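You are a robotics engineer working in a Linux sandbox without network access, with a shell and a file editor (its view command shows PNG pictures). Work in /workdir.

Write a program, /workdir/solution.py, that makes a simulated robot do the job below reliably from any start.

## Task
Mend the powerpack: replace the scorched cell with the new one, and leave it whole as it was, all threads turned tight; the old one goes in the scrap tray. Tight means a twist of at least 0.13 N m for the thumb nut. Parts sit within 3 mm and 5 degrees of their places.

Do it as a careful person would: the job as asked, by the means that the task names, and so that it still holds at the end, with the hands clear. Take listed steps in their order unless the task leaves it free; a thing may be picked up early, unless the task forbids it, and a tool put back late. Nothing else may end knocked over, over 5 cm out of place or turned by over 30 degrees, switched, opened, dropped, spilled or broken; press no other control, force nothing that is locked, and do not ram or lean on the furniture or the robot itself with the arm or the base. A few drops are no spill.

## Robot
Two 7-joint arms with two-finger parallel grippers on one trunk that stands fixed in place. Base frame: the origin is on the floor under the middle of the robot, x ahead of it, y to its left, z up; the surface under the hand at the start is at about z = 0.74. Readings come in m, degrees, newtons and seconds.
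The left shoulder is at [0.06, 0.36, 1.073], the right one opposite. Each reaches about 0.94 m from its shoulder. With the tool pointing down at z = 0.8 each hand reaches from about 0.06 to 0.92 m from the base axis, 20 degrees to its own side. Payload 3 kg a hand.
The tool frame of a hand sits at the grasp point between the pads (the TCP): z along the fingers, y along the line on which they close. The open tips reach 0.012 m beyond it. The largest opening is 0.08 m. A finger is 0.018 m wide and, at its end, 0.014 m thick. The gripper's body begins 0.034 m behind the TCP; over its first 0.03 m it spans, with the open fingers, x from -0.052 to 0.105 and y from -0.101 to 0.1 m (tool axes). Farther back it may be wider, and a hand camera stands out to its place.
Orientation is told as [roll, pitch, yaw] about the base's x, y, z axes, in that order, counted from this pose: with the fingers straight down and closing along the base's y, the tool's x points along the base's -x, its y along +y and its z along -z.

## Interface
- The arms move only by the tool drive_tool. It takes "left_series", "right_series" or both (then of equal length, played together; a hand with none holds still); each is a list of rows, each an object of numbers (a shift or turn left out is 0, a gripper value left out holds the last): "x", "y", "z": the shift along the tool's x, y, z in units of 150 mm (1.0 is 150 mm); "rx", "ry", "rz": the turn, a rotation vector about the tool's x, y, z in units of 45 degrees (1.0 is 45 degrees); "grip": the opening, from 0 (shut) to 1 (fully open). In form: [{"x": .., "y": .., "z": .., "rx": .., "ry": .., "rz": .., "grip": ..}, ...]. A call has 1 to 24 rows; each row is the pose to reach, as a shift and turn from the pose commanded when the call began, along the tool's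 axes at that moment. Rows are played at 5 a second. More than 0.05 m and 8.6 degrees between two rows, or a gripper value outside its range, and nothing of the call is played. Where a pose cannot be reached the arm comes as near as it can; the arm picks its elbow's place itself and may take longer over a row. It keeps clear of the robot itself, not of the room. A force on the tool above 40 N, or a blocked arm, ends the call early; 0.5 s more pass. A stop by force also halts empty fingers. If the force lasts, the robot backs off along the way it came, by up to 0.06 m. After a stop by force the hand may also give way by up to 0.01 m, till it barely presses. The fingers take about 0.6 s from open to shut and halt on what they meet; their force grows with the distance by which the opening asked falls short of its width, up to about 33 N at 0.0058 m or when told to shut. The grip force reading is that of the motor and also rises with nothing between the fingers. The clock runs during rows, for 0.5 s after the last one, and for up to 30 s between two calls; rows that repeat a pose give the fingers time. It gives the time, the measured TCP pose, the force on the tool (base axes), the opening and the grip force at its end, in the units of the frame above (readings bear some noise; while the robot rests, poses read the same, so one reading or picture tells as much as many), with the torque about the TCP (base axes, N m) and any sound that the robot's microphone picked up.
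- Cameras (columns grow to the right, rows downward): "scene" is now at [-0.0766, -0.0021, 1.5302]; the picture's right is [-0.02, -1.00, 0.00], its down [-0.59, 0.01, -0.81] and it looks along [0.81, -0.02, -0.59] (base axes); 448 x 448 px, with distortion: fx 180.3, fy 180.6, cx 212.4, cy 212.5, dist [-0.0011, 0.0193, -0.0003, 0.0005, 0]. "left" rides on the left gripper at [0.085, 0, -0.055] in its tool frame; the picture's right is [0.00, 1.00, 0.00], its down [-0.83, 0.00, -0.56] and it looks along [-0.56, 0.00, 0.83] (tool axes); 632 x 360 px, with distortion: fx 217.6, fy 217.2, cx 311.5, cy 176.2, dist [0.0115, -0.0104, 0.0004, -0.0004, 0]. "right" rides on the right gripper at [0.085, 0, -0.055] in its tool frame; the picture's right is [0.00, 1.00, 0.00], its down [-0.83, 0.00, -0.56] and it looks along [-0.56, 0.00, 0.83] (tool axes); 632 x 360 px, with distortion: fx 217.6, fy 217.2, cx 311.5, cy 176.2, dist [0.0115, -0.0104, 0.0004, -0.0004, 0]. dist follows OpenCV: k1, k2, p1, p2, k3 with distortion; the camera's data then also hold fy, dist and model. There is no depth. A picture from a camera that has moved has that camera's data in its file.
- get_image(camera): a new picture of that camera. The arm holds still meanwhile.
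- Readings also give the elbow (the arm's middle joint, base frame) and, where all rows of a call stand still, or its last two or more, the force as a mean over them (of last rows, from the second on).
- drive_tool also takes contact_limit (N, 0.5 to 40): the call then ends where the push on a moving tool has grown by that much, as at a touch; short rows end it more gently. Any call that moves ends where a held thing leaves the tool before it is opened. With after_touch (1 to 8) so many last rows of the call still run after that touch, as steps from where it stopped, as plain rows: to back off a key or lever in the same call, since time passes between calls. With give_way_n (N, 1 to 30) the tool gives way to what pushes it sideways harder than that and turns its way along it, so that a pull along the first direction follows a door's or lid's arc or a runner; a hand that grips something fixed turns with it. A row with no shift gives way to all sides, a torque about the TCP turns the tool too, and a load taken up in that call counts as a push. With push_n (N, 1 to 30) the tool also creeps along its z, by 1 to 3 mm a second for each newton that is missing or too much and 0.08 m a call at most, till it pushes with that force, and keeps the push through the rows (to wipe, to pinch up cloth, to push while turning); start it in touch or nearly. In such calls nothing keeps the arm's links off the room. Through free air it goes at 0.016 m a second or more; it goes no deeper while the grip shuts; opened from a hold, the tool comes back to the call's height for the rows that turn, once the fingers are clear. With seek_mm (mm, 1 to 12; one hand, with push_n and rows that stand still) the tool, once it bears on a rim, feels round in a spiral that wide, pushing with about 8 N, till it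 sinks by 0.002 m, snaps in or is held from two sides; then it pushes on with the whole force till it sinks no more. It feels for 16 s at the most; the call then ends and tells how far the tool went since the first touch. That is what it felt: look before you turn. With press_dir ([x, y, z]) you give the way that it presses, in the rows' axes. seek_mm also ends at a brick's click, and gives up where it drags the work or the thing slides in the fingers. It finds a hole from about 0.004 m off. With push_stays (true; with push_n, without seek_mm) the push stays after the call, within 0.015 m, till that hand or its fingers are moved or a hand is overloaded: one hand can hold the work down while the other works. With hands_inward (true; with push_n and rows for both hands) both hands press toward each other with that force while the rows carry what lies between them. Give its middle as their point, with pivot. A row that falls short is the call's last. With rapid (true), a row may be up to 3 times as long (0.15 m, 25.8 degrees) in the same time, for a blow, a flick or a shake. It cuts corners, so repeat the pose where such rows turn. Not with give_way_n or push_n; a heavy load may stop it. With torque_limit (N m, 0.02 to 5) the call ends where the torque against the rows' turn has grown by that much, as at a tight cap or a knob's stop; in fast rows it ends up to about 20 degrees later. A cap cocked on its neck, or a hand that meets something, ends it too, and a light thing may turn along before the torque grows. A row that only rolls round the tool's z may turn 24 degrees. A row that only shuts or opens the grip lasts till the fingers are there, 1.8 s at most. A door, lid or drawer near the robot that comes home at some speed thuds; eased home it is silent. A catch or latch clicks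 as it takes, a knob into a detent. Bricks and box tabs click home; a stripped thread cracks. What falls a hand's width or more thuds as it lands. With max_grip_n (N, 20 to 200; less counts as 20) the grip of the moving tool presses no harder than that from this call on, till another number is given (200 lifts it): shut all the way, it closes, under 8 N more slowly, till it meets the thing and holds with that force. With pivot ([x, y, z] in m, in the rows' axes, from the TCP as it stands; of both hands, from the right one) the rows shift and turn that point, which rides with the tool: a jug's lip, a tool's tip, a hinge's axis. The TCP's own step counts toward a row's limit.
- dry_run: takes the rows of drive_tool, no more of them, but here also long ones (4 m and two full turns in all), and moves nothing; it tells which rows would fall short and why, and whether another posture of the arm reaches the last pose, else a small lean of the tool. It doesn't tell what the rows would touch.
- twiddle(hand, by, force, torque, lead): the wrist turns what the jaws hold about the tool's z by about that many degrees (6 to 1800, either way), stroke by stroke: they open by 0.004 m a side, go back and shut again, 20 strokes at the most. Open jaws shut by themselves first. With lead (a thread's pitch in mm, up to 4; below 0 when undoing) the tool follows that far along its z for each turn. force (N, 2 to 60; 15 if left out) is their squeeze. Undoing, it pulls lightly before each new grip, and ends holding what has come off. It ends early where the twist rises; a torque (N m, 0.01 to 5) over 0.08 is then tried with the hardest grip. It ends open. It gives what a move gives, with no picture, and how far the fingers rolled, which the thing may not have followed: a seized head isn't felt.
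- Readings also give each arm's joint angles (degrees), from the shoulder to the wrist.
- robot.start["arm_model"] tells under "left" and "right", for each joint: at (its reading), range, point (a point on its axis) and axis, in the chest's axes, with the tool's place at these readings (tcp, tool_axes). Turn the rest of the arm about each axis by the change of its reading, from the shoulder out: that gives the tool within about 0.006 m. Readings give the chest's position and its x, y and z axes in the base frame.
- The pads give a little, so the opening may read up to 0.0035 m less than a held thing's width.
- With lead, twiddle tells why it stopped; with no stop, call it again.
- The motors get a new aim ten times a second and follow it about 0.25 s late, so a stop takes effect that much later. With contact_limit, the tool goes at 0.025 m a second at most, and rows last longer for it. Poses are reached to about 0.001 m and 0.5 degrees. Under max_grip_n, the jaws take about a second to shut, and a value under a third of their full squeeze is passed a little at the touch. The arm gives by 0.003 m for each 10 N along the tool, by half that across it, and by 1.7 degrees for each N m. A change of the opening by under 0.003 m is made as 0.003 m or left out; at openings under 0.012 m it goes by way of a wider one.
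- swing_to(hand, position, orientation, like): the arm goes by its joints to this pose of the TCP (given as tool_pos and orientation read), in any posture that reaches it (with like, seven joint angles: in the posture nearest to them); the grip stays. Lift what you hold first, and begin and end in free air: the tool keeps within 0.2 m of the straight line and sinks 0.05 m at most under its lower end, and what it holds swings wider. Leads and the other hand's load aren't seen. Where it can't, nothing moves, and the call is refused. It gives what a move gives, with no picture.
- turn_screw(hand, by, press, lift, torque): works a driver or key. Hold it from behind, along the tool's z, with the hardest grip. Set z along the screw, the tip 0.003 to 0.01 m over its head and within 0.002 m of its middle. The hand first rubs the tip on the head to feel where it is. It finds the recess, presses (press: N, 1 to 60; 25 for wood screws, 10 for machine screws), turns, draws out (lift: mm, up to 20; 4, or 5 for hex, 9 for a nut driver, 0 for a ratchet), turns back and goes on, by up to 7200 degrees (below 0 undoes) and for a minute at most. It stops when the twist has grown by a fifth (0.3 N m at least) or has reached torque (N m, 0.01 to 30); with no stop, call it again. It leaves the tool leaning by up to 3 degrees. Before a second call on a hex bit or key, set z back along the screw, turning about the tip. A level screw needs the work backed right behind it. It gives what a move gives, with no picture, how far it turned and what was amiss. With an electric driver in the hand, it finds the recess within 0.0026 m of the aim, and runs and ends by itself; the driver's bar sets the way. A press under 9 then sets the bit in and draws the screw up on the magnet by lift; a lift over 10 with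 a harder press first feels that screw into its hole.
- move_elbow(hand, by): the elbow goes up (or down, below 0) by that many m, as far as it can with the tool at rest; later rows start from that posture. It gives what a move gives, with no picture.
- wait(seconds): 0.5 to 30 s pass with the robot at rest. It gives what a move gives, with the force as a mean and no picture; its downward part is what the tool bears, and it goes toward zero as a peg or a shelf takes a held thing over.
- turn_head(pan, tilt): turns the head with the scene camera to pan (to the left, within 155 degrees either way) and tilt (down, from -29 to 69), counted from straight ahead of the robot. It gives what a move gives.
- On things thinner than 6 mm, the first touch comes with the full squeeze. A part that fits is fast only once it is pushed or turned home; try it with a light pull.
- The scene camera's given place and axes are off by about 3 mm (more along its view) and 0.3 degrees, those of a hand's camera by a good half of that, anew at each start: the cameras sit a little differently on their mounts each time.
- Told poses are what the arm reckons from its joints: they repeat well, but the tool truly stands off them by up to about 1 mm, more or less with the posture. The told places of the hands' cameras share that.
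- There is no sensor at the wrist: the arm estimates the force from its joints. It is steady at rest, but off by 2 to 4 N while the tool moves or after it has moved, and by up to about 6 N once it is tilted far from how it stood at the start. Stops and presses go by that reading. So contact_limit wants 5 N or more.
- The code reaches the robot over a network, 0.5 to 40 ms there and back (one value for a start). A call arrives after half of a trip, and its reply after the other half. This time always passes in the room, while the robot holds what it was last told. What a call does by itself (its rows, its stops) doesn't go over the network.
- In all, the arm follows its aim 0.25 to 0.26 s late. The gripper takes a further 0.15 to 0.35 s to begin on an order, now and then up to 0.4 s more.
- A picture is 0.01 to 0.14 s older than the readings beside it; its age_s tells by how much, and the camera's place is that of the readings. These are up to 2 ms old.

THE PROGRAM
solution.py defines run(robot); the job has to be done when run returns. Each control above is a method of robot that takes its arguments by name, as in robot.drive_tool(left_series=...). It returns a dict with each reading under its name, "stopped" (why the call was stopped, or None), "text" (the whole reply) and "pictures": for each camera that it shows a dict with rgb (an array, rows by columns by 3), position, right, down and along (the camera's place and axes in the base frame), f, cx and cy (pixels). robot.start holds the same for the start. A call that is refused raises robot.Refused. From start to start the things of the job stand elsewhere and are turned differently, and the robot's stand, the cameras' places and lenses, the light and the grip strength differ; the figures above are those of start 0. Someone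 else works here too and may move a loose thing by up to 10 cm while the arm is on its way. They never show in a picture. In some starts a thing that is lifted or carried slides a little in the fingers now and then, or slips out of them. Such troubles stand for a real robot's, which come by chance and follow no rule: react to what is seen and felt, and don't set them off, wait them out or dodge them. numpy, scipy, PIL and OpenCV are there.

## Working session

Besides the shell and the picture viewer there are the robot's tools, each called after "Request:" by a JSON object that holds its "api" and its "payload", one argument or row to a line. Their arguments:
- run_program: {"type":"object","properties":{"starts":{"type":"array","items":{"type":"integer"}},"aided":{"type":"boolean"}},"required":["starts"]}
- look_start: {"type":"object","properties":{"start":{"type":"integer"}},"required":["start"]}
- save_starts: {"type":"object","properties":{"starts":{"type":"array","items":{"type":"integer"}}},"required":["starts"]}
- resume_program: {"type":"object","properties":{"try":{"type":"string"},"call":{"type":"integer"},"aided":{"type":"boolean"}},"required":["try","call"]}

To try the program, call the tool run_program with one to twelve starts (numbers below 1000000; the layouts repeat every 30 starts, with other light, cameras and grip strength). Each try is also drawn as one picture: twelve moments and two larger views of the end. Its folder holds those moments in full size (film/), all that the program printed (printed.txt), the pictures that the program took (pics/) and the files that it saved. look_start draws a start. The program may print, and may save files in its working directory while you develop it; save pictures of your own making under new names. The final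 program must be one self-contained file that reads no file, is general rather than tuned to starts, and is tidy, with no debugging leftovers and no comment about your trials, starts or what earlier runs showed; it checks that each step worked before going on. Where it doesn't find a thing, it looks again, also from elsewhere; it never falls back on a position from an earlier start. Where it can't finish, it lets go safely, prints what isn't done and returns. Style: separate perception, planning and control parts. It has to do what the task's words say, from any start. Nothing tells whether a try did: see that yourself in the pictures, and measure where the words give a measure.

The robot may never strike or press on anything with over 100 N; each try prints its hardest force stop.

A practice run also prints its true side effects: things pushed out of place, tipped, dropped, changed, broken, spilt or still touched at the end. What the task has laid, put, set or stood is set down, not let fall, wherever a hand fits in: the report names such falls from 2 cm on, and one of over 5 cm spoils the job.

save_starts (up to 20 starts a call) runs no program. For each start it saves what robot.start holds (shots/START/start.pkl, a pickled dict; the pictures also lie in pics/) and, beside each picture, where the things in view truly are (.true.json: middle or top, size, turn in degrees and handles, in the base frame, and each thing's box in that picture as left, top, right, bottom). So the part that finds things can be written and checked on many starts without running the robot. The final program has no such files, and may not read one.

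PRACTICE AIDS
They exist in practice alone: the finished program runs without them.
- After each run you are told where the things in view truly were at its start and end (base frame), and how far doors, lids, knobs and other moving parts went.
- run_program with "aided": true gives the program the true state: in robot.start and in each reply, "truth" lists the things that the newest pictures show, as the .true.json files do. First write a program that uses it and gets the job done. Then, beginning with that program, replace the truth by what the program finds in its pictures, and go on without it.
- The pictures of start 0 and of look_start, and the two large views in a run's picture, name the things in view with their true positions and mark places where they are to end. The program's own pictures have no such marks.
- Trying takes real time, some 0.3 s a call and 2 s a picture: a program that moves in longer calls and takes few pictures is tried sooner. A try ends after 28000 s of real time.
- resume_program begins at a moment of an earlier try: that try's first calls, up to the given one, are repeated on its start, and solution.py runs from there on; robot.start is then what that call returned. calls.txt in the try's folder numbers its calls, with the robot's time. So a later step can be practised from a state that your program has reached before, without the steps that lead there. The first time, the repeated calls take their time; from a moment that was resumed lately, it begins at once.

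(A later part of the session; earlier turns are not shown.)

```bash
cd /workdir; cat src/10_geometry.py
```

```text
# ======================================================================== geometry
# Lengths are in m and angles in degrees. A pose is [x, y, z, roll, pitch, yaw]. A thing's own frame
# has its origin in the middle of its underside and x along its length. A hand's frame has its origin
# at the TCP, z from the fingertips toward the wrist, and the camera on the side of -x.

TABLE = 0.74
ENDS = (-1, 1)
STUD_X, STUD_TOP = 0.063, 0.099
SOCKET_X = (-0.0338, -0.0113, 0.0113, 0.0338)
SOCKET_FLOOR, HOLDER_TOP = 0.008, 0.030
CELL_RADIUS, CELL_NECK, CELL_TOP = 0.0088, 0.058, 0.065
FRAME_SEAT, FRAME_HEIGHT = 0.066, 0.009
LID_SEAT, LID_HEIGHT = 0.075, 0.015
NUT_SEAT, NUT_HEIGHT, NUT_RADIUS = 0.090, 0.013, 0.01025
COLLAR_HEIGHT, COLLAR_RADIUS = 0.0033, 0.0055
TRAY_FLOOR = 0.004
THREAD_PITCH, THREAD_LENGTH = 0.0008, 0.005


def turned(roll, pitch, yaw):
    """The rotation by these angles about the x, y and z axes, in that order."""
    angles = np.radians([roll, pitch, yaw])
    (cr, cp, cy), (sr, sp, sy) = np.cos(angles), np.sin(angles)
    return np.array([[cy * cp, cy * sp * sr - sy * cr, cy * sp * cr + sy * sr],
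                     [sy * cp, sy * sp * sr + cy * cr, sy * sp * cr - cy * sr],
                     [-sp, cp * sr, cp * cr]])


def nearest_turn(angle, wanted, period):
    """The angle, changed by whole periods so that it lies nearest to the wanted one."""
    return angle + period * np.round((wanted - angle) / period)


def at(x=0.0, y=0.0, z=0.0, roll=0.0, pitch=0.0, yaw=0.0):
    return np.array([x, y, z, roll, pitch, yaw], float)


def to_base(pose, points):
    """Points given in the frame of the pose, in the frame in which the pose is given."""
    return np.asarray(points, float) @ turned(*pose[3:]).T + pose[:3]


def to_own(pose, points):
    return (np.asarray(points, float) - pose[:3]) @ turned(*pose[3:])


def pose_of(position, axes):
    roll, pitch, yaw = np.degrees([np.arctan2(axes[2, 1], axes[2, 2]), np.arcsin(np.clip(-axes[2, 0], -1, 1)),
                                   np.arctan2(axes[1, 0], axes[0, 0])])
    return at(*position, roll, pitch, nearest_turn(yaw, 90, 360))


def compose(frame, pose):
    """A pose given in the frame, in the frame in which that is given."""
    return pose_of(to_base(frame, pose[:3]), turned(*frame[3:]) @ turned(*pose[3:]))


def relative(frame, pose):
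    return pose_of(to_own(frame, pose[:3]), turned(*frame[3:]).T @ turned(*pose[3:]))


def tilt(pose):
    """The angle between the pose's z and the z of the frame in which it is given."""
    return np.degrees(np.arccos(np.clip(turned(*pose[3:])[2, 2], -1, 1)))


def apart(one, other):
    """The level distance of two poses or places."""
    return np.linalg.norm(np.asarray(one)[..., :2] - np.asarray(other)[..., :2], axis=-1)


def unit(vectors):
    return vectors / np.maximum(np.linalg.norm(vectors, axis=-1, keepdims=True), 1e-12)


def lattice(xs, ys, zs):
    return np.stack(np.meshgrid(xs, ys, zs, indexing="ij"), axis=-1).reshape(-1, 3)


def ring(radius, z, x=0.0, count=12):
    angle = np.linspace(0, 2 * np.pi, count, endpoint=False)
    return np.stack([x + radius * np.cos(angle), radius * np.sin(angle), np.full(count, z)], axis=1)


def border(length, width, z, count=28):
    """Points all round a level rectangle."""
    steps = np.linspace(0, 2 * (length + width), count, endpoint=False)
    corners = np.cumsum([0, length, width, length, width])
    x, y = np.interp(steps, corners, [-1, 1, 1, -1, -1]), np.interp(steps, corners, [-1, -1, 1, 1, -1])
    return np.stack([x * length / 2, y * width / 2, np.full(count, z)], axis=1)


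class Solid:
    """A part of a thing. Its `trait` is what it has more of than its surroundings in a picture
    (None: it only hides others); `rim` uses the edge of the end in view instead of its silhouette."""

    SPACING = 0.002

    def __init__(self, x, low, high, trait, rim):
        self.x, self.low, self.high, self.trait, self.rim = x, low, high, trait, rim

    @staticmethod
    def _span(start, ray, low, high):
        ray = np.where(np.abs(ray) < 1e-9, 1e-9, ray)
        a, b = (low - start) / ray, (high - start) / ray
        return np.minimum(a, b), np.maximum(a, b)

    def hides(self, eye, points, margin):
        """Which points lie behind this solid, grown by the margin."""
        ray = points - eye
        enter, leave = self._span(eye[2], ray[:, 2], self.low - margin, self.high + margin)
        side_enter, side_leave = self._side_span(eye[:2] - (self.x, 0.0), ray[:, :2], margin)
        enter, leave = np.maximum(enter, side_enter), np.minimum(leave, side_leave)
        return (enter < leave) & (leave > 0) & (enter < 1 - 2 * abs(margin) / np.linalg.norm(ray, axis=1))


class Box(Solid):
    def __init__(self, length, width, low, high, trait, rim=False, rounding=0.0):
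        super().__init__(0.0, low, high, trait, rim)
        self.half = np.array([length, width, high - low]) / 2
        self.rounding = rounding
        self.hull = lattice([-length / 2, length / 2], [-width / 2, width / 2], [low, high])

    def _side_span(self, start, ray, margin):
        enter, leave = self._span(start, ray, -self.half[:2] - margin, self.half[:2] + margin)
        return enter.max(axis=1), leave.min(axis=1)

    def outline(self, eye):
        """Points of the outline as seen from the eye, its direction there and the way outward."""
        middle, core, axes = np.array([0.0, 0.0, (self.low + self.high) / 2]), self.half - self.rounding, np.eye(3)
        strokes = []
        for along, a, b in ((0, 1, 2), (1, 0, 2), (2, 0, 1)):
            steps = np.arange(-core[along] + self.SPACING, core[along] - self.SPACING / 2, self.SPACING)
            for sign_a, sign_b in ((1, 1), (1, -1), (-1, 1), (-1, -1)):
                face_a, face_b = sign_a * axes[a], sign_b * axes[b]
                corner = middle + core * (face_a + face_b)
                if self.rim:
                    wanted, outward = b == 2 and sign_b > 0, face_a
                else:
                    wanted, outward = (face_a @ (eye - corner)) * (face_b @ (eye - corner)) < 0, face_a + face_b
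                if wanted and len(steps):
                    points = corner + steps[:, None] * axes[along]
                    normal = unit(np.cross(axes[along], eye - points))
                    normal *= np.sign(normal @ outward)[:, None]
                    strokes.append((points + self.rounding * normal, np.tile(axes[along], (len(steps), 1)), normal))
        return [np.concatenate(column) for column in zip(*strokes)]


class Drum(Solid):
    def __init__(self, x, radius, low, high, trait, rim=False):
        super().__init__(x, low, high, trait, rim)
        self.radius = radius
        self.hull = np.concatenate([ring(radius, low, x), ring(radius, high, x)])

    def _side_span(self, start, ray, margin):
        a, b = np.maximum((ray ** 2).sum(axis=1), 1e-12), ray @ start
        root = np.sqrt(np.maximum(b * b - a * (start @ start - (self.radius + margin) ** 2), 0.0))
        return (-b - root) / a, (-b + root) / a

    def outline(self, eye):
        """Points of the outline as seen from the eye, its direction there and the way outward."""
        axis, up = np.array([self.x, 0.0, 0.0]), np.array([0.0, 0.0, 1.0])
        angle = np.linspace(0, 2 * np.pi, max(12, int(8 * self.radius / self.SPACING)), endpoint=False)
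        spoke = np.stack([np.cos(angle), np.sin(angle), 0 * angle], axis=1)
        facing = spoke @ (eye - axis) > self.radius
        strokes = []
        for height, end_seen in ((self.high, eye[2] > self.high), (self.low, eye[2] < self.low)):
            wanted = np.full(len(angle), end_seen) if self.rim else facing != end_seen
            strokes.append((axis + self.radius * spoke[wanted] + height * up, np.cross(up, spoke[wanted]), spoke[wanted]))
        distance = np.linalg.norm((eye - axis)[:2])
        if not self.rim and distance > self.radius:
            heights = np.arange(self.low + self.SPACING, self.high - self.SPACING / 2, self.SPACING)
            for sign in (-1, 1):
                side = np.arctan2(eye[1], eye[0] - self.x) + sign * np.arccos(self.radius / distance)
                normal = np.tile([np.cos(side), np.sin(side), 0.0], (len(heights), 1))
                strokes.append((axis + self.radius * normal + heights[:, None] * up, np.tile(up, (len(heights), 1)), normal))
        return [np.concatenate(column) for column in zip(*strokes)]


class Crest(Drum):
    """A shiny drum that lies with its x upward. It mirrors the table but for its crest, whose ends show."""

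    def outline(self, eye):
        spoke = ring(1.0, 0.0, count=int(10 * self.radius / self.SPACING))
        spoke = np.tile(spoke[spoke @ unit(unit(eye * (1, 1, 0)) + (1.0, 0.0, 0.0)) > 0.75], (2, 1))
        outward = np.repeat([[0.0, 0.0, -1.0], [0.0, 0.0, 1.0]], len(spoke) // 2, axis=0)
        return self.radius * spoke + np.where(outward > 0, self.high, self.low) * (0, 0, 1), np.cross(outward, spoke), outward


def nut_shape(x=0.0, low=0.0, trait="grey", lying=False):
    neck, top = low + COLLAR_HEIGHT, low + NUT_HEIGHT
    hole = Drum(x, 0.0024, low, top, "dark", rim=True)
    if lying:
        return [Crest(x, NUT_RADIUS, neck, top, trait), Crest(x, COLLAR_RADIUS, low, top - 0.002, trait), hole]
    return [Drum(x, NUT_RADIUS, neck, top, trait, rim=True), hole]


def cell_shape(x=0.0, low=0.0, sleeve="green", cap="grey"):
    return [Drum(x, CELL_RADIUS, low + 0.001, low + CELL_NECK, sleeve),
            Drum(x, CELL_RADIUS, low + CELL_NECK, low + CELL_TOP, cap, rim=cap == "dark")]


def frame_shape(low=0.0):
    return [Box(0.146, 0.034, low, low + FRAME_HEIGHT, "red")]


def lid_shape(low=0.0):
    return [Box(0.1563, 0.044, low - 0.001, low + LID_HEIGHT, "dark", rounding=0.0019)]


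def end_marks(colour, least, length, width, z):
    """Marks just inside both ends of a level rectangle."""
    return [(colour, least, lattice(end * (length / 2 - np.array([0.004, 0.008])), np.linspace(-0.4, 0.4, 5) * width, [z]))
            for end in ENDS]


class Thing:
    """A thing of the job. Its pose is where it was last seen; None while it is in a hand or in its place
    on the pack. It is `lost` as long as it has to be looked for, and `strayed` from a fall till it has
    been set down upright again.

    period     the turn after which it has the same outline; 0 if it is round
    rest       the height of its origin and its pitch as it lies
    play       how far each part of its pose may be from a guess
    trust      how much a sight of it counts, next to one in its usual state
    shape      its solids
    marks      (colour, least share, points): what a picture has to show where it is
    details    more such marks, which have to be in full view once it is placed exactly
    surround   the colour that shows around it
    underside  the shapes that show on top if it is upside down
    width      its size between the fingers
    hold_at    the height of the TCP over its underside when it is held
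    waist      the height over its underside at which it is held if it has fallen over
    leans      the pitches of the hand that picks it up and sets it down to stand it up"""

    period, hold_at, trust, details, surround, underside = 0, 0.0135, 1.0, (), "ground", None
    rest, play = (TABLE, 0.0), (0.02, 0.02, 0, 0, 0, 20)

    def __init__(self, name):
        self.name, self.pose, self.lost, self.strayed = name, None, False, False

    @property
    def hull(self):
        return np.concatenate([solid.hull for solid in self.shape])

    @property
    def relief(self):
        """The corners of each block that a hand has to keep out of."""
        return [solid.hull for solid in self.shape]

    @property
    def middle(self):
        return to_base(self.pose, (self.hull.min(axis=0) + self.hull.max(axis=0)) / 2)

    @property
    def floor(self):
        """The height of its lowest point."""
        return to_base(self.pose, self.hull)[:, 2].min()

    def but(self, **changes):
        twin = copy.copy(self)
        vars(twin).update(changes)
        return twin

    def states(self):
        """The thing in each state in which it may be met."""
        return [self]


class Nut(Thing):
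    """A knurled disc on a collar. Its steel mirrors the table, so only what faces upward shows."""

    width, hold_at, waist, leans, play = 2 * NUT_RADIUS, 0.014, 0.0076, (-30.0, 45.0), (0.02, 0.02, 0, 0, 0, 0)
    shape = nut_shape()

    def states(self):
        """Upright; after a fall also upside down or on its side, and on the pack's lid as well."""
        on_table, on_lid = self._states_on(TABLE, "steel", "grey", "ground"), self._states_on(TABLE + NUT_SEAT, "pale", "pale", "no pale")
        return on_table + on_lid if self.strayed else on_table[:1]

    def _states_on(self, floor, colour, trait, surround):
        def flat(height, pitch, disc, hole, radius):
            return self.but(
                rest=(floor + height, pitch), shape=nut_shape(trait=trait), surround=surround,
                marks=((colour, 0.6, ring(radius, disc)), ("no " + colour, 0.5, ring(0.018, 0.008))),
                details=(("hole", 0.5, ring(0.0003, hole, count=4)), ("no hole", 0.6, ring(radius, disc)),
                         ("no " + colour, 0.55, ring(0.015, disc))))

        crest = partial(lattice, [0.0095], np.linspace(-0.004, 0.004, 5))
        lying = self.but(
            rest=(floor + NUT_RADIUS, -90.0), shape=nut_shape(trait="shiny", lying=True), surround=surround,
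            play=(0.004, 0.004, 0, 0, 0, 30), trust=0.65, details=(("no hole", 0.0, crest([0.008])),),
            marks=((colour, 0.45, crest([0.005, 0.008, 0.011])), ("no " + colour, 0.4, crest([0.0, 0.016])),
                   ("no " + colour, 0.6, ring(0.018, 0.005)[:, ::-1] + (0.0, 0.0, 0.008))))
        return [flat(0.0, 0.0, NUT_HEIGHT, NUT_HEIGHT, 0.0068), flat(NUT_HEIGHT, -180.0, COLLAR_HEIGHT, 0.0, 0.0082), lying]


class Cell(Thing):
    width, hold_at, waist, leans, play = 2 * CELL_RADIUS, 0.063, 0.05, (-20.0, 70.0), Nut.play
    SLEEVE = np.concatenate([ring(0.005, z, count=4) for z in (0.006, 0.018, 0.03)])
    CAP = lattice([0.003, 0.006], [-0.003, 0.0, 0.003], [0.0625])
    AROUND = ("ground", 0.3, ring(0.018, 0.02))
    shape = lying_shape = cell_shape()
    marks = lying_marks = (("green", 0.35, SLEEVE), ("pale", 0.25, CAP), AROUND)

    def states(self):
        """Upright, or lying with its x upward."""
        return [self, self.but(rest=(TABLE + CELL_RADIUS, -90.0), shape=self.lying_shape, marks=self.lying_marks, play=Thing.play, trust=0.85)]


class ScorchedCell(Cell):
    """Its sleeve is brown and sooty; its cap is black on top and pale at the side."""

    shape, lying_shape = cell_shape(sleeve="dark", cap="dark"), cell_shape(sleeve="foreign", cap="pale")
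    marks = (("brown", 0.35, Cell.SLEEVE), ("no ground", 0.25, Cell.CAP), Cell.AROUND)
    lying_marks = (("no ground", 0.2, Cell.SLEEVE), ("rust", 0.04, Cell.SLEEVE), ("steel", 0.2, Cell.CAP), Cell.AROUND,
                   *(("no table", 0.4, ring(0.004, z, count=8)) for z in (0.016, 0.024, 0.032, 0.04, 0.048)))


class Plate(Thing):
    """A flat part that goes over the studs."""

    period, colour, rests = 180, None, (0.0,)

    def states(self):
        """Level; after a fall also askew on something else, and partly hidden."""
        length, width, top = np.ptp(self.hull[:, 0]), self.width, self.hull[:, 2].max()
        askew = self.but(
            play=(0.02, 0.02, 0.008, 10, 5, 20), trust=0.75, surround="no " + self.colour,
            marks=((self.colour, 0.6, border(0.10, 0.7 * width, top, 10)), *end_marks(self.colour, 0.4, length, width, top),
                   ("no " + self.colour, 0.5, border(length + 0.024, width + 0.026, top, 14))))
        return ([self.but(rest=(TABLE + height, 0.0)) for height in self.rests]
                + [askew.but(rest=(TABLE + height, 0.0)) for height in (0.006, 0.018, LID_SEAT) if self.strayed])


class Frame(Plate):
    width, colour = 0.034, "orange"
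    shape = frame_shape()
    marks = (("orange", 0.7, border(0.10, 0.026, FRAME_HEIGHT, 10)), *end_marks("orange", 0.5, 0.146, 0.034, FRAME_HEIGHT),
             ("no orange", 0.7, border(0.17, 0.06, FRAME_HEIGHT, 14)))
    underside = [Drum(x, 0.0093, FRAME_HEIGHT, FRAME_HEIGHT, "dark", rim=True) for x in SOCKET_X]


class Lid(Plate):
    """Its lettering is on the side of its +x. The frame may cling to it and then lies under it."""

    width, colour, rests = 0.044, "dark", (0.0, FRAME_HEIGHT)
    shape = lid_shape()
    marks = (("dark", 0.7, border(0.10, 0.034, LID_HEIGHT, 10)), *end_marks("dark", 0.6, 0.156, 0.044, LID_HEIGHT),
             ("wood", 0.4, border(0.18, 0.07, LID_HEIGHT, 14)))
    underside = [Drum(x, 0.004, LID_HEIGHT, LID_HEIGHT, "gold", rim=True) for x in SOCKET_X]
    LETTERING = lattice(np.linspace(0.004, 0.036, 17), np.linspace(-0.011, 0.011, 12), [LID_HEIGHT])


class Tray(Thing):
    period = 180
    shape = [Box(0.100, 0.075, 0.0, 0.025, "red", rounding=0.002)]
    relief = [lattice([-0.05, 0.05], [-0.0375, 0.0375], [TRAY_FLOOR]),
              *(lattice([end * 0.05], [-0.0375, 0.0375], [0.025]) for end in ENDS),
              *(lattice([-0.05, 0.05], [end * 0.0375], [0.025]) for end in ENDS)]
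    marks = (("red", 0.5, border(0.05, 0.04, 0.015, 8)), ("red", 0.6, border(0.09, 0.065, 0.025)),
             ("no red", 0.5, border(0.116, 0.091, 0.025)))

    def contains(self, thing, pose):
        middle = to_own(self.pose, to_base(pose, thing.hull).mean(axis=0))
        return abs(middle[0]) < 0.045 and abs(middle[1]) < 0.033


def studs(pack_pose):
    return to_base(pack_pose, [[end * STUD_X, 0.0, 0.0] for end in ENDS])


class Pack(Thing):
    """The powerpack with what is on it: `cells` tells for each filled socket whether its cell is
    scorched, `nuts` for each end with a nut how high that stands above its seat."""

    period = 180

    def __init__(self, name):
        super().__init__(name)
        self.frame = self.lid = True
        self.cells, self.nuts = dict.fromkeys(range(len(SOCKET_X)), False), dict.fromkeys(ENDS, 0.0)

    def states(self):
        """With the lid on top, with the frame on top, and open."""
        return [self.but(lid=lid, frame=frame, nuts={}) for lid, frame in ((True, self.frame), (False, True), (False, False))]

    @property
    def shape(self):
        solids = [Box(0.154, 0.0546, 0.0, SOCKET_FLOOR, "pale", rim=True), Box(0.104, 0.030, SOCKET_FLOOR, HOLDER_TOP, "dark")]
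        for end in ENDS:
            solids += [Drum(end * STUD_X, 0.0045, SOCKET_FLOOR, 0.045, None), Drum(end * STUD_X, 0.0025, 0.045, STUD_TOP, None)]
        for socket, scorched in self.cells.items():
            traits = ("dark", "dark") if scorched else ("green", None if self.frame else "pale")
            solids += cell_shape(SOCKET_X[socket], SOCKET_FLOOR, *traits)
        for end, rise in self.nuts.items():
            solids += nut_shape(end * STUD_X, NUT_SEAT + rise, "pale")
        if self.lid:
            return solids + [Box(0.146, 0.034, FRAME_SEAT, LID_SEAT, None)] + lid_shape(LID_SEAT)
        return solids + (frame_shape(FRAME_SEAT) if self.frame else [])

    @property
    def marks(self):
        plate = end_marks("no ground", 0.6, 0.154, 0.054, SOCKET_FLOOR)
        if self.lid:
            nuts = [("pale", 0.4, ring(0.0068, NUT_SEAT + NUT_HEIGHT + rise, end * STUD_X, 8)) for end, rise in self.nuts.items()]
            return [("dark", 0.7, border(0.08, 0.034, NUT_SEAT, 10)), *nuts, *end_marks("dark", 0.25, 0.156, 0.05, NUT_SEAT),
                    ("wood", 0.15, border(0.18, 0.07, NUT_SEAT, 14)), *plate]
        if self.frame:
            return [("orange", 0.6, border(0.10, 0.026, LID_SEAT, 10)), *end_marks("orange", 0.4, 0.146, 0.034, LID_SEAT), *plate]
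        tops = [ring(0.006, SOCKET_FLOOR + CELL_TOP, SOCKET_X[socket], 6) for socket, scorched in self.cells.items() if not scorched]
        return [("no wood", 0.75, border(0.10, 0.04, SOCKET_FLOOR, 10)), ("pale", 0.4, np.concatenate(tops)), *plate]
```

```bash
cd /workdir; cat src/20_percept.py
```

```text
# ====================================================================== perception

SURE = 0.4


def ramp(values, low, high):
    return np.clip((values - low) / (high - low), 0.0, 1.0)


class View:
    """One picture of a hand camera, taken with the hand at `frame`. `mount` is the shift and the turn,
    in its own axes, by which the camera is off its told place on the hand."""

    EYE = np.array([-0.085, 0.0, 0.055])
    AXES = np.array([[0.0, 1.0, 0.0], [0.82687, 0.0, 0.56239], [0.56239, 0.0, -0.82687]])

    def __init__(self, picture, frame, mount, gap):
        self.frame, self.mount = frame.copy(), mount.copy()
        self.focal = np.array([picture["f"], picture.get("fy", picture["f"])])
        self.centre = np.array([picture["cx"], picture["cy"]]) - 0.5
        self.lens = picture.get("dist", [0.0] * 5)
        rgb = np.asarray(picture["rgb"], np.float32)
        self.clear = self._beside_fingers(rgb.shape[:2], gap)
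        self._read_colours(rgb)

    def _beside_fingers(self, size, gap):
        clear = np.ones(size, np.uint8)
        inner = gap / 2 * self.focal[0] / 0.118 - 5
        for side in (-1, 1):
            corners = np.array([(inner, 52), (inner + 58, 52), (inner + 175, 190), (inner + 20, 190), (inner, 125)])
            cv2.fillPoly(clear, [np.int32(self.centre + corners * (side, 1))], 0)
        clear[:2], clear[-14:], clear[:, :2], clear[:, -2:] = 0, 0, 0, 0
        return clear.astype(np.float32)

    def _read_colours(self, rgb):
        """Traits (for edges) and shares from 0 to 1 (for areas), with the wood as the colour standard."""
        smooth = cv2.GaussianBlur(rgb, (0, 0), 0.7)
        r, g, b = np.log(smooth + 8).transpose(2, 0, 1)
        wood = (r - g > 0.05) & (r - g < 0.4) & (g - b > 0.2) & (g - b < 0.8) & (g > np.log(70)) & (self.clear > 0)
        if wood.mean() > 0.03:
            smooth *= np.array([190.0, 156.0, 103.0], np.float32) / np.median(smooth[wood], axis=0)
        red, green, blue = smooth.transpose(2, 0, 1)
        r, g, b = np.log(smooth + 8).transpose(2, 0, 1)
        self.traits = {"dark": -red, "pale": 1.5 * blue - 0.6 * red, "green": 1.6 * (green - 0.8 * red - 0.2 * blue),
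                       "red": 1.5 * (red - 1.25 * green), "gold": red - blue, "grey": -150 * np.ptp([r, g, b], axis=0)}
        self.traits["shiny"] = self.traits["grey"] + self.traits["pale"] / 2
        brightest = smooth.max(axis=2)
        self.shares = {
            "dark": ramp(brightest, 115, 85) * ramp(r - g, 0.45, 0.3) * ramp(g - r, 0.3, 0.15),
            "pale": ramp(blue, 65, 95) * ramp(r - b, 0.38, 0.22) * ramp(np.abs(r - g), 0.25, 0.15),
            "steel": ramp(blue, 30, 45) * ramp(r - b, 0.47, 0.37) * ramp(np.abs(r - g), 0.25, 0.15),
            "hole": ramp(ndimage.grey_closing(b, 9) - b, 0.05, 0.15),
            "green": ramp(g - r, -0.04, 0.1) * ramp(g - b, 0.1, 0.22),
            "red": np.maximum(ramp(r - g, 0.5, 0.75) * ramp(g - b, 0.45, 0.3), ramp(r - g, 0.26, 0.36) * ramp(g - b, 0.22, 0.14)),
            "orange": ramp(r - g, 0.44, 0.56) * ramp(g - b, 0.24, 0.34),
            "brown": ramp(brightest, 115, 90) * ramp(r - g, 0.15, 0.28) * ramp(g - b, 0.1, 0.25),
            "rust": ramp(brightest, 165, 140) * ramp(r - g, 0.26, 0.36) * ramp(r - g, 0.75, 0.6) * ramp(g - b, 0.15, 0.25),
            "wood": ramp(r - g, 0.04, 0.1) * ramp(r - g, 0.42, 0.34) * ramp(g - b, 0.16, 0.24) * ramp(g - b, 0.85, 0.75)
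            * ramp(green, 50, 65),
        }
        unlike_wood = np.minimum(np.hypot(r - g - 0.19, g - b - 0.39), 0.3)
        self.traits["foreign"] = 250 * unlike_wood * (1 - self.shares["red"]) - 0.4 * red
        self.shares["ground"] = np.maximum(self.shares["wood"], self.shares["red"])
        self.shares["table"] = self.shares["wood"] * ramp(green, 90, 100)

    def in_hand(self):
        """The same view, in the frame of the hand."""
        twin = copy.copy(self)
        twin.frame = at()
        return twin

    def without(self, points):
        """The same view, less what lies within the outline of these points."""
        twin = copy.copy(self)
        twin.clear = self.clear * ~self.silhouette(points, 4)
        return twin

    def placed(self, change=0.0):
        """The camera's place and its axes (as rows), with a change of its mount."""
        mount = self.mount + change
        return to_base(self.frame, self.EYE + mount[:3] @ self.AXES), turned(*mount[3:]) @ self.AXES @ turned(*self.frame[3:]).T

    def project(self, points, change=0.0):
        eye, axes = self.placed(change)
        local = (points - eye) @ axes.T
        depth = np.maximum(local[..., 2], 1e-4)
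        x, y = np.clip(local[..., 0] / depth, -1.7, 1.7), np.clip(local[..., 1] / depth, -1.1, 1.1)
        k1, k2, p1, p2, k3 = self.lens
        r2 = x * x + y * y
        radial = 1 + r2 * (k1 + r2 * (k2 + r2 * k3))
        bent = np.stack([x * radial + 2 * p1 * x * y + p2 * (r2 + 2 * x * x),
                         y * radial + p1 * (r2 + 2 * y * y) + 2 * p2 * x * y], axis=-1)
        return bent * self.focal + self.centre

    @staticmethod
    def sample(image, pixels):
        if pixels.size == 0:
            return np.zeros(pixels.shape[:-1], np.float32)
        grid = pixels.astype(np.float32).reshape(pixels.shape[0], -1, 2)
        return cv2.remap(image, grid, None, cv2.INTER_LINEAR, borderValue=0).reshape(pixels.shape[:-1])

    def share(self, colour, points, in_view=0.45):
        """How much of a colour (or "no" colour) shows at each set of points; nan where too few are in view."""
        u, v = np.moveaxis(np.rint(self.project(points)).astype(int), -1, 0)
        pixels = np.clip(v, 0, self.clear.shape[0] - 1), np.clip(u, 0, self.clear.shape[1] - 1)
        seen = self.clear[pixels]
        share = (self._shown(colour, pixels) * seen).sum(axis=-1) / np.maximum(seen.sum(axis=-1), 1)
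        return np.where(seen.mean(axis=-1) > in_view, share, np.nan)

    def _shown(self, colour, pixels):
        share = self.shares[colour.removeprefix("no ")][pixels]
        return 1 - share if colour.startswith("no ") else share

    def silhouette(self, points, grown=0):
        """The pixels within the outline of these points, grown by so many."""
        mask = np.zeros(self.clear.shape, np.uint8)
        cv2.fillConvexPoly(mask, cv2.convexHull(np.int32(np.rint(self.project(points) * 8))), 1, shift=3)
        return cv2.dilate(mask, cv2.getStructuringElement(cv2.MORPH_ELLIPSE, (2 * grown + 1,) * 2)) > 0

    def halo(self, colour, points):
        """How much of a colour shows just outside the outline of these points."""
        around = self.silhouette(points, 5) & ~self.silhouette(points, 2) & (self.clear > 0)
        return float(self._shown(colour, around).mean()) if around.any() else 0.0


class Edges:
    """The outline of a shape in one view, and where the picture shows it within `reach` pixels."""

    FAINT, STRONG = 3.0, 12.0

    def __init__(self, view, shape, pose, change, reach):
        self.view = view
        eye = view.placed(change)[0]
        own_eye = to_own(pose, eye)
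        found = []
        for solid in (solid for solid in shape if solid.trait):
            points, along, outward = solid.outline(own_eye)
            seen = np.ones(len(points), bool)
            for other in (other for other in shape if other is not solid and other.high > other.low):
                seen &= ~other.hides(own_eye, points, 0.0008 if solid.high <= other.low + 1e-6 or other.trait is None else -0.0003)
            pixels, ahead, beside = (view.project(to_base(pose, points + 1e-4 * way), change) for way in (0, along, outward))
            normal = unit((ahead - pixels)[:, ::-1] * (1, -1))
            normal *= np.sign((normal * (beside - pixels)).sum(axis=1))[:, None]
            seen &= view.sample(view.clear, pixels) > 0.99
            length = np.linalg.norm(ahead - pixels, axis=1) * Solid.SPACING / 1e-4
            offset, strength = self._search(view.traits[solid.trait], pixels[seen], normal[seen], reach)
            found.append((points[seen], pixels[seen], normal[seen], offset, strength, np.clip(length[seen] / 2, 0.1, 1.0)))
        self.points, self.pixels, self.normal, self.offset, self.strength, self.size = map(np.concatenate, zip(*found))

    def _search(self, trait, pixels, normal, reach):
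        steps = np.arange(-reach - 1.5, reach + 1.6, 0.5)
        line = pixels[:, None] + steps[:, None] * normal[:, None]
        aside = normal[:, None, ::-1] * (1, -1)
        inside = self.view.sample(self.view.clear, line) > 0.99
        profile = sum(self.view.sample(trait, line + shift * aside) for shift in (-1, 0, 1)) / 3
        fall = (profile[:, :-4] - profile[:, 4:]) / 2 * (inside[:, :-4] & inside[:, 4:])
        steps = steps[2:-2]
        peak = (fall[:, 1:-1] >= fall[:, :-2]) & (fall[:, 1:-1] > fall[:, 2:])
        merit = np.sqrt(np.maximum(fall[:, 1:-1], 0)) * peak * (1 - 0.5 * (steps[1:-1] / reach) ** 2)
        best, rows = merit.argmax(axis=1) + 1, np.arange(len(pixels))
        before, top, after = (fall[rows, best + shift] for shift in (-1, 0, 1))
        offset = steps[best] + 0.25 * (before - after) / np.minimum(before - 2 * top + after, -1e-6)
        return np.clip(offset, -reach, reach), ramp(top, self.FAINT, self.STRONG) * (merit[rows, best - 1] > 0)

    def misfit(self, pose, change):
        moved = self.view.project(to_base(pose, self.points), change) - self.pixels
        return (moved * self.normal).sum(axis=1) - self.offset


class Fit:
    """The pose at which a shape's outline lies on the edges of the views.

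    `free` tells how far each part of the pose may be from the guess, `mount_free` the same for the
    camera's mount. `support` is the share of the outline that the pictures bear out."""

    NUDGE = np.array([1e-4] * 3 + [0.02] * 3 + [1e-4] * 3 + [0.02] * 3)

    def __init__(self, views, shape, guess, free=Thing.play, mount_free=(0,) * 6, reaches=(9, 6, 4, 3, 2)):
        start = np.concatenate([guess, np.zeros(6)])
        spread = np.concatenate([free, mount_free]).astype(float)
        state, used = start.copy(), np.flatnonzero(spread)
        for reach in (*reaches, None):
            edges = [Edges(view, shape, state[:6], state[6:], reach or 2) for view in views]
            strength, size = (np.concatenate([getattr(e, name) for e in edges]) for name in ("strength", "size"))

            def misfit(values):
                return np.concatenate([e.misfit(values[:6], values[6:]) for e in edges])

            error = misfit(state)
            if reach is None or not len(error) or not len(used):
                continue
            slopes = np.stack([(misfit(state + self.NUDGE * np.eye(12)[k]) - error) / self.NUDGE[k] for k in used], axis=1)
            slopes, off, step = slopes * spread[used], (state - start)[used] / spread[used], np.zeros(len(used))
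            for width in reach * np.array([2.0, 1.2, 0.8, 0.6, 0.6]):
                weight = strength * size * np.clip(1 - ((error + slopes @ step) / width) ** 2, 0, 1) ** 2
                weighted = slopes.T * weight
                step = -np.linalg.solve(weighted @ slopes + np.eye(len(used)), weighted @ error + off)
            state[used] += step * spread[used]
        self.pose, self.mount_change, self.edges = state[:6], state[6:], edges
        self.seen = float(size.sum())
        self.support = float((size * np.sqrt(strength) * (np.abs(error) < 1.2)).sum() / max(self.seen, 8.0))


def marked_poses(view, thing, places):
    """The best few poses over these places of the table at which the view shows the thing's marks."""
    marks, (height, pitch) = thing.marks, thing.rest
    colour, least, points = marks[0]
    anchor = points.mean(axis=0) * (bool(pitch), 0, 1)
    anchors = np.column_stack([places, np.full(len(places), height + (turned(0.0, pitch, 0.0) @ anchor)[2])])
    anchors = anchors[view.share(colour, anchors[:, None] + points[::3] * 0.3 - anchor * 0.3) >= least / 2]
    (period, count), found, kept = (360, 12) if pitch == -90 else (thing.period, 4), [], []
    for yaw in np.arange(0, period, 7.5) if period else [0.0]:
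        axes = turned(0.0, pitch, yaw)
        origins, score = anchors - axes @ anchor, np.zeros(len(anchors))
        for mark_colour, mark_least, mark_points in marks:
            share = view.share(mark_colour, origins[:, None] + mark_points @ axes.T)
            origins, score = origins[share >= mark_least], (score + share)[share >= mark_least]
        found += [(score[k], at(*origins[k], 0.0, pitch, yaw)) for k in np.argsort(-score)[:60]]
    for _, pose in sorted(found, key=lambda entry: -entry[0]):
        if len(kept) < count and all(apart(pose, other) > 0.009 or abs(pose[5] - other[5]) > 20 for other in kept):
            kept.append(pose)
    return kept


def recognise(view, thing, guess, reaches=(9, 6, 4, 3, 2)):
    """How surely the view shows the thing near the guessed pose (0: not at all), and its pose there."""
    fit = Fit([view], thing.shape, guess, thing.play, reaches=reaches)
    short = (any(view.share(colour, to_base(fit.pose, points)) < least for colour, least, points in thing.marks)
             or not all(view.share(colour, to_base(fit.pose, points), 0.8) >= least for colour, least, points in thing.details))
    halo = view.halo(thing.surround, to_base(fit.pose, thing.hull))
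    return (0.0 if short or fit.seen < 8 or halo < 0.3 else thing.trust * fit.support * np.sqrt(halo)), fit.pose


def open_places(view, state, places, others):
    """Those of the places at which the thing can lie in this state, and where the view does not show
    one of the others that may be taken for it."""
    height = state.rest[0]
    if height < TABLE + HOLDER_TOP:
        alike = [other for other in others if isinstance(other, Pack) or not (state.period or other.period)]
        for other, hull in ((other, hull) for other in alike for hull in other.relief):
            view = view.without(to_base(other.pose, hull))
    else:
        pack = next((other for other in others if isinstance(other, Pack) and other.lid != bool(state.period)), None)
        if pack is None:
            return places[:0]
        places = places[(np.abs(to_own(pack.pose, places)[:, :2]) < (0.078, 0.024)).all(axis=1)]
        for end, rise in pack.nuts.items():
            view = view.without(to_base(pack.pose, ring(NUT_RADIUS, NUT_SEAT + NUT_HEIGHT + rise, end * STUD_X)))
    return places[~np.isnan(view.share("wood", places[:, None] + (0.0, 0.0, height + 0.012 - TABLE)))]


def detect(view, thing, places, others):
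    """The surest sight of the thing over these places of the table, as `recognise` gives it."""
    sights = []
    for state in thing.states():
        guesses = marked_poses(view, state, open_places(view, state, places, others)[:, :2])
        if guesses and thing.pose is not None and not thing.lost and np.allclose(thing.pose[[2, 4]], state.rest):
            guesses.append(thing.pose)
        sights += [recognise(view, state, guess, (6, 4, 3, 2)) for guess in guesses]
    sureness, pose = max(sights, key=lambda sight: sight[0], default=(0.0, None))
    if sureness >= SURE and thing.strayed and thing.underside and shows_underside(view, thing, pose):
        pose = at(*to_base(pose, [0.0, 0.0, thing.hull[:, 2].max()]), -pose[3], pose[4] - 180, pose[5])
    return sureness, pose


def shows_underside(view, thing, pose):
    return Fit([view], thing.underside, pose, (0.003, 0.004, 0, 0, 0, 2), reaches=(5, 4, 3, 2)).support > 0.6


def read_pack(view, pack):
    """The pack as the view shows it at its pose, with what is on it."""
    seen = max(pack.states(), key=lambda state: recognise(view, state, pack.pose, (3, 2))[0])
    if seen.lid:
        rises = {end: read_nut(view, pack.pose, end) for end in ENDS}
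        seen.nuts = {end: rise for end, rise in rises.items() if rise is not None}
    elif not seen.frame:
        seen.cells = read_sockets(view, pack.pose)
    seen.pose = Fit([view], seen.shape, pack.pose, reaches=(3, 2)).pose
    return seen


def read_nut(view, pack_pose, end):
    """How high the nut at this end stands above its seat; None if there is none."""
    seat = compose(pack_pose, at(end * STUD_X, 0.0, NUT_SEAT))
    fit = Fit([view], nut_shape(trait="pale"), seat + at(z=0.003), (0.0004, 0.0004, 0.01, 0, 0, 0), reaches=(6, 4, 3, 2))
    there = fit.support > 0.4 and view.share("pale", to_base(fit.pose, ring(0.0068, NUT_HEIGHT))) > 0.5
    return fit.pose[2] - seat[2] if there else None


def read_sockets(view, pack_pose):
    """For each socket that holds a cell, whether that is scorched."""
    cells = {}
    for socket, x in enumerate(SOCKET_X):
        core = to_base(pack_pose, lattice([x - 0.003, x, x + 0.003], [0.0], np.linspace(0.026, 0.04, 6)))
        top = to_base(pack_pose, ring(0.006, SOCKET_FLOOR + CELL_TOP, x))
        if view.share("green", core) > 0.3 and view.share("pale", top) > 0.4:
            cells[socket] = False
        elif view.share("brown", core) > 0.35:
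            cells[socket] = True
    return cells


def frame_shows(view, pack_pose):
    """Whether a low view from the side shows the frame under the lid."""
    side = np.sign(to_own(pack_pose, view.placed()[0])[1]) * Frame.width / 2
    bands = [lattice(np.linspace(-0.06, 0.06, 25), [side], [FRAME_SEAT + z]) for z in (0.0, 0.0015, 0.003, 0.0045)]
    return np.nanmax(view.share("orange", to_base(pack_pose, np.array(bands)))) > 0.3


def lettered_way(view, lid_pose):
    """The lid's pose, turned so that the lettering is on the side of its +x."""
    strokes, ways = ndimage.white_tophat(view.traits["pale"], 7), [lid_pose, compose(lid_pose, at(yaw=180))]
    return max(ways, key=lambda pose: view.sample(strokes, view.project(to_base(pose, Lid.LETTERING))).mean())


def read_hold(view, thing, hold):
    """The pose of a held thing in the frame of the hand: the former one, unless it has clearly slid."""
    firm = (0.0003, 0.0005, 0.0002, 0, 0, 0)
    free = (0.004, 0.0005, 0.003, 0.5, 5, 2) if thing.period else (0.0003, 0.0005, 0.004, 0, 0, 0)
    stayed = Fit([view.in_hand()], thing.shape, hold, firm, reaches=(2,))
    slid = Fit([view.in_hand()], thing.shape, hold, free, reaches=(16, 11, 7, 4, 3, 2))
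    moved = np.abs(to_base(slid.pose, thing.hull) - to_base(hold, thing.hull)).max()
    return slid.pose if moved > 0.0015 and slid.support > max(stayed.support + 0.15, 0.45) else hold
```

```bash
cd /workdir; cat src/30_plan.py
```

```text
# ======================================================================== planning

SHOULDERS = {"right": (0.06, -0.36), "left": (0.06, 0.36)}
WRISTS = {"right": 90.0, "left": -90.0}
LEAST_REACH, REACH, WRIST_RANGE = 0.28, 0.77, 120.0
RESTS = {"right": at(0.35, -0.50, 1.10), "left": at(0.35, 0.58, 1.10)}
VIEWPOINTS = ([at(x, y, 1.06) for x, y in ((0.40, -0.10), (0.40, 0.20), (0.56, 0.20), (0.56, -0.10))]
              + [at(x, y, 1.06, yaw=180) for x, y in ((0.58, -0.10), (0.58, 0.15), (0.42, 0.20), (0.42, -0.10))]
              + [at(0.55, 0.20, 1.06, yaw=90), at(0.68, 0.0, 1.06, yaw=90), at(0.50, -0.30, 1.06)])
MEETING = at(0.42, 0.0, 1.0, pitch=-80.0)
CLEAR_HEIGHT = TABLE + 0.125
FULL_OPENING, FINGER_ROOM = 0.08, 0.017
LEAN = 20.0


def reaches(side, place):
    distance = apart(place, SHOULDERS[side])
    return (distance >= LEAST_REACH) & (distance <= REACH)


def turns_to(side, yaw):
    """Whether the wrist can take this yaw."""
    return abs(nearest_turn(yaw - WRISTS[side], 0, 360)) <= WRIST_RANGE


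def can_take(side, pose):
    """Whether the arm can take this pose close over the table. A flat hand has to point toward the arm's shoulder."""
    wrist = to_base(pose, [0.0, 0.0, 0.2])
    inward = apart(pose, SHOULDERS[side]) - apart(wrist, SHOULDERS[side])
    return reaches(side, pose) and reaches(side, wrist) and turns_to(side, pose[5]) and (pose[4] < 2.5 * LEAN or inward < -0.06)


def yaws_near(side, wanted):
    """Yaws that the wrist can take, the nearest to the wanted one first."""
    return sorted(WRISTS[side] + np.arange(-WRIST_RANGE, WRIST_RANGE + 1, 15.0), key=lambda yaw: abs(yaw - wanted))


def hand_points(opening):
    """Points on the hand, in its own frame: the fingers, the body, the camera with its mount, and the wrist."""
    parts = [lattice([-0.009, 0.009], [side * (opening / 2 + out) for side in ENDS for out in (0.0, thickness)], [z])
             for z, thickness in ((-0.012, 0.014), (0.008, 0.02), (0.028, 0.028))]
    across = np.linspace(-0.104, 0.104, 22)
    parts += [lattice([-0.026, -0.009, 0.009, 0.026], across, [0.03]), lattice([-0.033, 0.033], across, np.linspace(0.045, 0.125, 7))]
    parts += [lattice([x], [-0.022, -0.007, 0.007, 0.022], [z]) for x, z in (
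        (-0.108, 0.07), (-0.1, 0.057), (-0.089, 0.044), (-0.078, 0.05), (-0.067, 0.057), (-0.055, 0.065), (-0.043, 0.074),
        (0.04, 0.04), (0.054, 0.04), (0.054, 0.062), (0.054, 0.084))]
    return np.concatenate(parts + [ring(0.05, 0.12), ring(0.06, 0.16), ring(0.065, 0.2)])


def hand_over(thing, pose, yaw):
    """The hand's pose at which it holds the upright thing."""
    return at(pose[0], pose[1], pose[2] + thing.hold_at, yaw=yaw)


def leaning(pose, pitch):
    """The hand's pose, leaning so that the ends of the pads stay where they are and as high as they are."""
    tilted = at(*pose[:3], pitch=pitch, yaw=pose[5])
    tips = to_base(tilted, [[-0.009, 0.0, -0.012], [0.009, 0.0, -0.012]])
    return tilted + at(*0.005 * turned(*tilted[3:])[:2, 2], pose[2] - 0.012 - tips[:, 2].min())


def at_stud(pack_pose, end):
    """The pose over this stud of the pack at which a hand has its camera away from the other stud."""
    return compose(pack_pose, at(end * STUD_X, yaw=90 * (1 + end)))


def standing_up(thing, yaw):
    """The hand's pose at which it holds a fallen thing so that it can stand it up."""
    waist = to_base(thing.pose, [0.0, 0.0, thing.waist])
    return leaning(at(*waist[:2], thing.floor + Thing.hold_at, yaw=yaw), thing.leans[0])


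def grips(thing, side, seat):
    """The poses at which a hand can pick the thing up, in groups, the best first: straight over it, or,
    if it has fallen over, leaning so that it can be stood up."""
    pose, groups, any_yaw = thing.pose, [], yaws_near(side, WRISTS[side])
    if thing.period:
        if 40 < tilt(pose) < 140:
            return []
        depth = np.ptp(to_base(at(roll=pose[3]), thing.hull)[:, 2]) / 2
        spots = [at(*thing.middle + x * turned(*pose[3:])[:, 0]) + at(z=thing.hold_at - depth) for x in (0.0, 0.03, -0.03, 0.055, -0.055)]
        turns = [pose[5] - seat[5] + np.array([0, 180])]
    elif tilt(pose) < 45:
        spots, turns = [hand_over(thing, pose, 0.0)], [any_yaw]
    else:
        lying = tilt(pose) < 135
        groups = [[standing_up(thing, yaw) for yaw in ([pose[5]] if lying else any_yaw)]]
        spots = [at(*thing.middle[:2], thing.floor + Thing.hold_at)]
        turns = [pose[5] + np.array(yaws) for yaws in ([0, 180, 90, 270], [25, -25, 155, 205])] if lying else [any_yaw]
    groups += [[leaning(spot + at(yaw=yaw), pitch) for yaw in yaws] for yaws in turns for pitch in (0, LEAN, -LEAN, 2 * LEAN) for spot in spots]
    return [[grip for grip in group if can_take(side, grip)] for group in groups]


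def attitudes(hand, turn):
    """The ways to set the held thing down, the best first, as poses over the origin. A round thing is
    stood up as far as the hand can lean, and left to tip the last few degrees by itself."""
    thing, axes = hand.held, turned(*hand.hold[3:])

    def resting(pitch):
        hand_pose = hand.placing(at(pitch=pitch))
        return at(z=TABLE + hand.lowest(hand_pose) - hand_pose[2], pitch=pitch)

    if thing.period:
        pitch = 0.0 if axes[2, 2] > 0 else -180.0
        yaws = hand.aim[5] + (0.0 if axes[1, 1] > 0 else 180.0) + np.array([-90, 90] if turn else [0, -90, 90])
    else:
        most = nearest_turn(np.degrees(np.arctan2(axes[0, 2], axes[2, 2])), -90, 360) + thing.leans[1]
        pitches = [min(most, rest) for rest in (0.0, -90.0, -180.0) if axes[1, 1] > 0.95 and most > rest - 17]
        pitch = next((pitch for pitch in pitches if thing.but(pose=resting(pitch)).floor < TABLE + 0.005), -90.0)
        yaws = sorted(np.arange(0, 360, 30), key=lambda yaw: abs(nearest_turn(yaw - hand.aim[5], 0, 360)))
    return [resting(pitch) + at(yaw=yaw) for yaw in yaws]


def settled(thing, pose):
    """The pose in which the thing comes to rest on the table from this one."""
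    level = at(*pose[:2], pitch=nearest_turn(0.0, pose[4], 90), yaw=pose[5])
    return level + at(z=TABLE - to_base(level, thing.hull)[:, 2].min())


def span(thing, hold):
    """The size of a thing between the fingers at this hold."""
    return np.ptp(to_base(hold, thing.hull)[:, 1])


def opening_for(thing, hold):
    return min(span(thing, hold) + FINGER_ROOM, FULL_OPENING)


class Table:
    """A map of the table: where it was seen bare, and how high it is built up elsewhere.
    It is `charted` where it was seen bare or by a thing of the job at some time."""

    STEP = 0.004
    XS, YS = np.arange(0.16, 0.96, STEP), np.arange(-0.6, 0.7, STEP)
    POINTS = lattice(XS, YS, [TABLE])
    MARGINS = ((0.05, 0.016), (0.028, 0.016), (0.014, 0.016), (0.014, 0.0))

    def __init__(self, things):
        self.things = things
        self.bare = np.zeros((len(self.XS), len(self.YS)), bool)
        self.charted = self.bare.copy()

    def note(self, view):
        self.bare |= (view.share("table", self.POINTS[:, None]) > 0.7).reshape(self.bare.shape)
        sure = self._known([thing for thing in self.things if thing.strayed]) > 0
        self.charted |= self.bare | ndimage.binary_dilation(sure, iterations=3)

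    def still_free(self, view, thing, pose):
        """Whether the view shows the table bare where the thing is to lie; what is not, is noted."""
        room = ndimage.distance_transform_edt(~self._footprint(to_base(pose, thing.hull))) * self.STEP < 0.012
        taken = room & (view.share("wood", self.POINTS[:, None]) < 0.3).reshape(self.bare.shape)
        if taken.sum() < 6:
            return True
        self.bare &= ~taken
        return False

    def _cells(self, points):
        cells = np.rint((points[:, :2] - self.POINTS[0, :2]) / self.STEP)
        return np.clip(cells, 0, np.array(self.bare.shape) - 1).astype(np.int32)

    def _footprint(self, points):
        return cv2.fillConvexPoly(np.zeros(self.bare.shape, np.uint8), cv2.convexHull(self._cells(points)[:, ::-1].copy()), 1) > 0

    def _known(self, without=()):
        heights = np.zeros(self.bare.shape)
        for thing in (thing for thing in self.things if thing.pose is not None and thing not in without):
            for hull in (to_base(thing.pose, points) for points in thing.relief):
                heights = np.maximum(heights, self._footprint(hull) * (hull[:, 2].max() - TABLE))
        return ndimage.maximum_filter(heights, 3)

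    def _edge(self):
        """The row of the map at which the table begins; the floor in front of it may look like it."""
        ahead = self.bare[:, np.abs(self.YS) < 0.15].mean(axis=1) > 0.7
        return np.argmax(ndimage.binary_opening(ahead, iterations=3))

    def heights(self, without=()):
        """How high things stand. What is neither bare nor known counts as the higher the broader it is."""
        strange = ~self.bare & ~ndimage.binary_dilation(self._known() > 0, iterations=2)
        strange[:self._edge()] = False
        guessed = np.minimum(0.015 + 1.4 * self.STEP * ndimage.distance_transform_edt(strange), 0.28) * strange
        return np.maximum(self._known(without), guessed)

    def _depth(self, heights, points):
        return max(0.0, float((heights[tuple(self._cells(points).T)] + TABLE - points[:, 2]).max()))

    def overlap(self, heights, hand_pose, opening):
        """How deep the hand would reach into what stands on the table."""
        return self._depth(heights, to_base(hand_pose, hand_points(opening)))

    def freest(self, hand_poses, opening, without=()):
        """The first of these poses among those that leave the hand the most room."""
        heights = self.heights(without)
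        return min(hand_poses, key=lambda pose: round(self.overlap(heights, pose, opening), 3))

    def grip(self, thing, sides, seat):
        """The side and the pose of the hand that gets at the thing best; None if no hand does."""
        heights = self.heights((thing,))
        maps = [ndimage.maximum_filter(heights, size) for size in (7, 3, 1)]
        for allowed, side in product((0.002, 0.009), sides):
            for group in grips(thing, side, seat):
                for built_up, pose in product(maps, group):
                    if self.overlap(built_up, pose, opening_for(thing, relative(pose, thing.pose))) < allowed:
                        return side, pose
        return None, None

    def vantage(self, thing, side, wanted):
        """The pose nearest to the wanted one at which the hand is free and its camera has the thing in sight."""
        heights, top = self.heights((thing,)), to_base(thing.pose, thing.hull)

        def hindrance(pose):
            rays = top + np.linspace(0.1, 1.0, 19)[:, None, None] * (to_base(pose, View.EYE) - top)
            return round(self.overlap(heights, pose - at(z=0.01), FULL_OPENING), 3), round(self._depth(heights, rays.reshape(-1, 3)), 2)

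        yaws = [wanted[5]] + yaws_near(side, nearest_turn(wanted[5], WRISTS[side], 360))
        return min((at(*wanted[:2], wanted[2] + up, yaw=yaw) for up in (0.0, 0.04, 0.08) for yaw in yaws if turns_to(side, yaw)), key=hindrance)

    def places(self, thing, near=None, radius=0.16, ruled_out=()):
        """The places at which to look for the thing; after a fall it can only be where nothing else stood."""
        wanted = self.charted.flatten() | (not thing.strayed)
        if near is not None:
            wanted &= apart(self.POINTS, near) < radius
        for place in ruled_out:
            wanted &= apart(self.POINTS, place) > 0.015
        return self.POINTS[wanted]

    def others(self, thing):
        return [other for other in self.things if other is not thing and other.pose is not None and not other.lost]

    def _room(self, thing):
        """How far each place is from the nearest one that is not free for the thing."""
        free = self.bare & (self._known((thing,)) == 0)
        free[:self._edge()] = False
        return self.STEP * ndimage.distance_transform_edt(free)

    def lies_free(self, thing):
        return thing.floor < TABLE + 0.012 and self._room(thing)[self._footprint(to_base(thing.pose, thing.hull))].min() > 0.008

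    def parking(self, hand, near, turn):
        """A free place for the held thing from which it can be picked up again: near the given one,
        and best with nothing but the bare table on the way there. The margins around the thing and
        around the hand are as wide as the table allows."""
        thing, side = hand.held, hand.side
        room, ways = self._room(thing), attitudes(hand, turn)
        outline = np.concatenate([thing.hull, border(*np.ptp(thing.hull[:, :2], axis=0), 0.0)]) if thing.period else thing.hull
        for margin, hand_margin in self.MARGINS:
            heights = ndimage.maximum_filter(self.heights(), 1 + round(2 * hand_margin / self.STEP))
            points = self.POINTS[(room.ravel() > margin + thing.width / 2) & (self.POINTS[:, 0] > 0.33)][::3]
            points = points[reaches("right", points) & reaches(side, points)]
            routes = (points + share * (hand.aim[:3] - points) for share in np.linspace(0.1, 0.6, 6))
            crowding = sum(np.maximum(0.03 - room[tuple(self._cells(route).T)], 0.0) for route in routes)
            for point, way in product(points[np.argsort(apart(points, near) + crowding)], ways):
                pose = way + at(*point[:2])
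                if room[tuple(self._cells(to_base(pose, outline)).T)].min() > margin and can_take(side, hand.placing(pose)):
                    left = thing.but(pose=settled(thing, pose))
                    next_grip = [standing_up(left, pose[5])] if not thing.period and tilt(left.pose) > 45 else []
                    if all(can_take("right", grip) for grip in next_grip) and all(
                            self.overlap(heights, grip, thing.width + 2 * FINGER_ROOM) < 0.002 for grip in [hand.placing(pose), *next_grip]):
                        return pose
        return None

    def dragging(self, thing):
        """The side of the hand, its pose with the fingertips on top of the thing, and the shift
        that drags the thing toward the open table; None if no hand gets there."""
        heights, room = self.heights((thing,)), self._room(thing)
        ease = np.where(room > 0, np.minimum(room, 0.05), -0.1)
        covered = self.POINTS[self._footprint(to_base(thing.pose, thing.hull)).ravel()]
        shift = max((at(*way) for way in ring(0.09, 0.0, count=24)),
                    key=lambda way: sum(ease[tuple(self._cells(covered + share * way[:3]).T)].sum() for share in (0.2, 0.4, 0.7, 1.0)))
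        top = at(*thing.middle[:2], to_base(thing.pose, thing.hull)[:, 2].max() + 0.012)
        tall = ndimage.maximum_filter(heights * (heights > 0.028), 5)
        for side, pitch in product(SHOULDERS, (0, LEAN, 2 * LEAN)):
            for pose in (leaning(top + at(yaw=yaw), pitch) for yaw in yaws_near(side, WRISTS[side])):
                slipped_off = pose + at(z=TABLE + 0.012 - top[2])
                if can_take(side, pose) and can_take(side, pose + shift) and self.overlap(heights, pose, 0.0) < 0.002 and all(
                        self.overlap(tall, slipped_off + share * shift, 0.0) < 0.002 for share in np.linspace(0, 1, 8)):
                    return side, pose, shift
        return None, None, None
```

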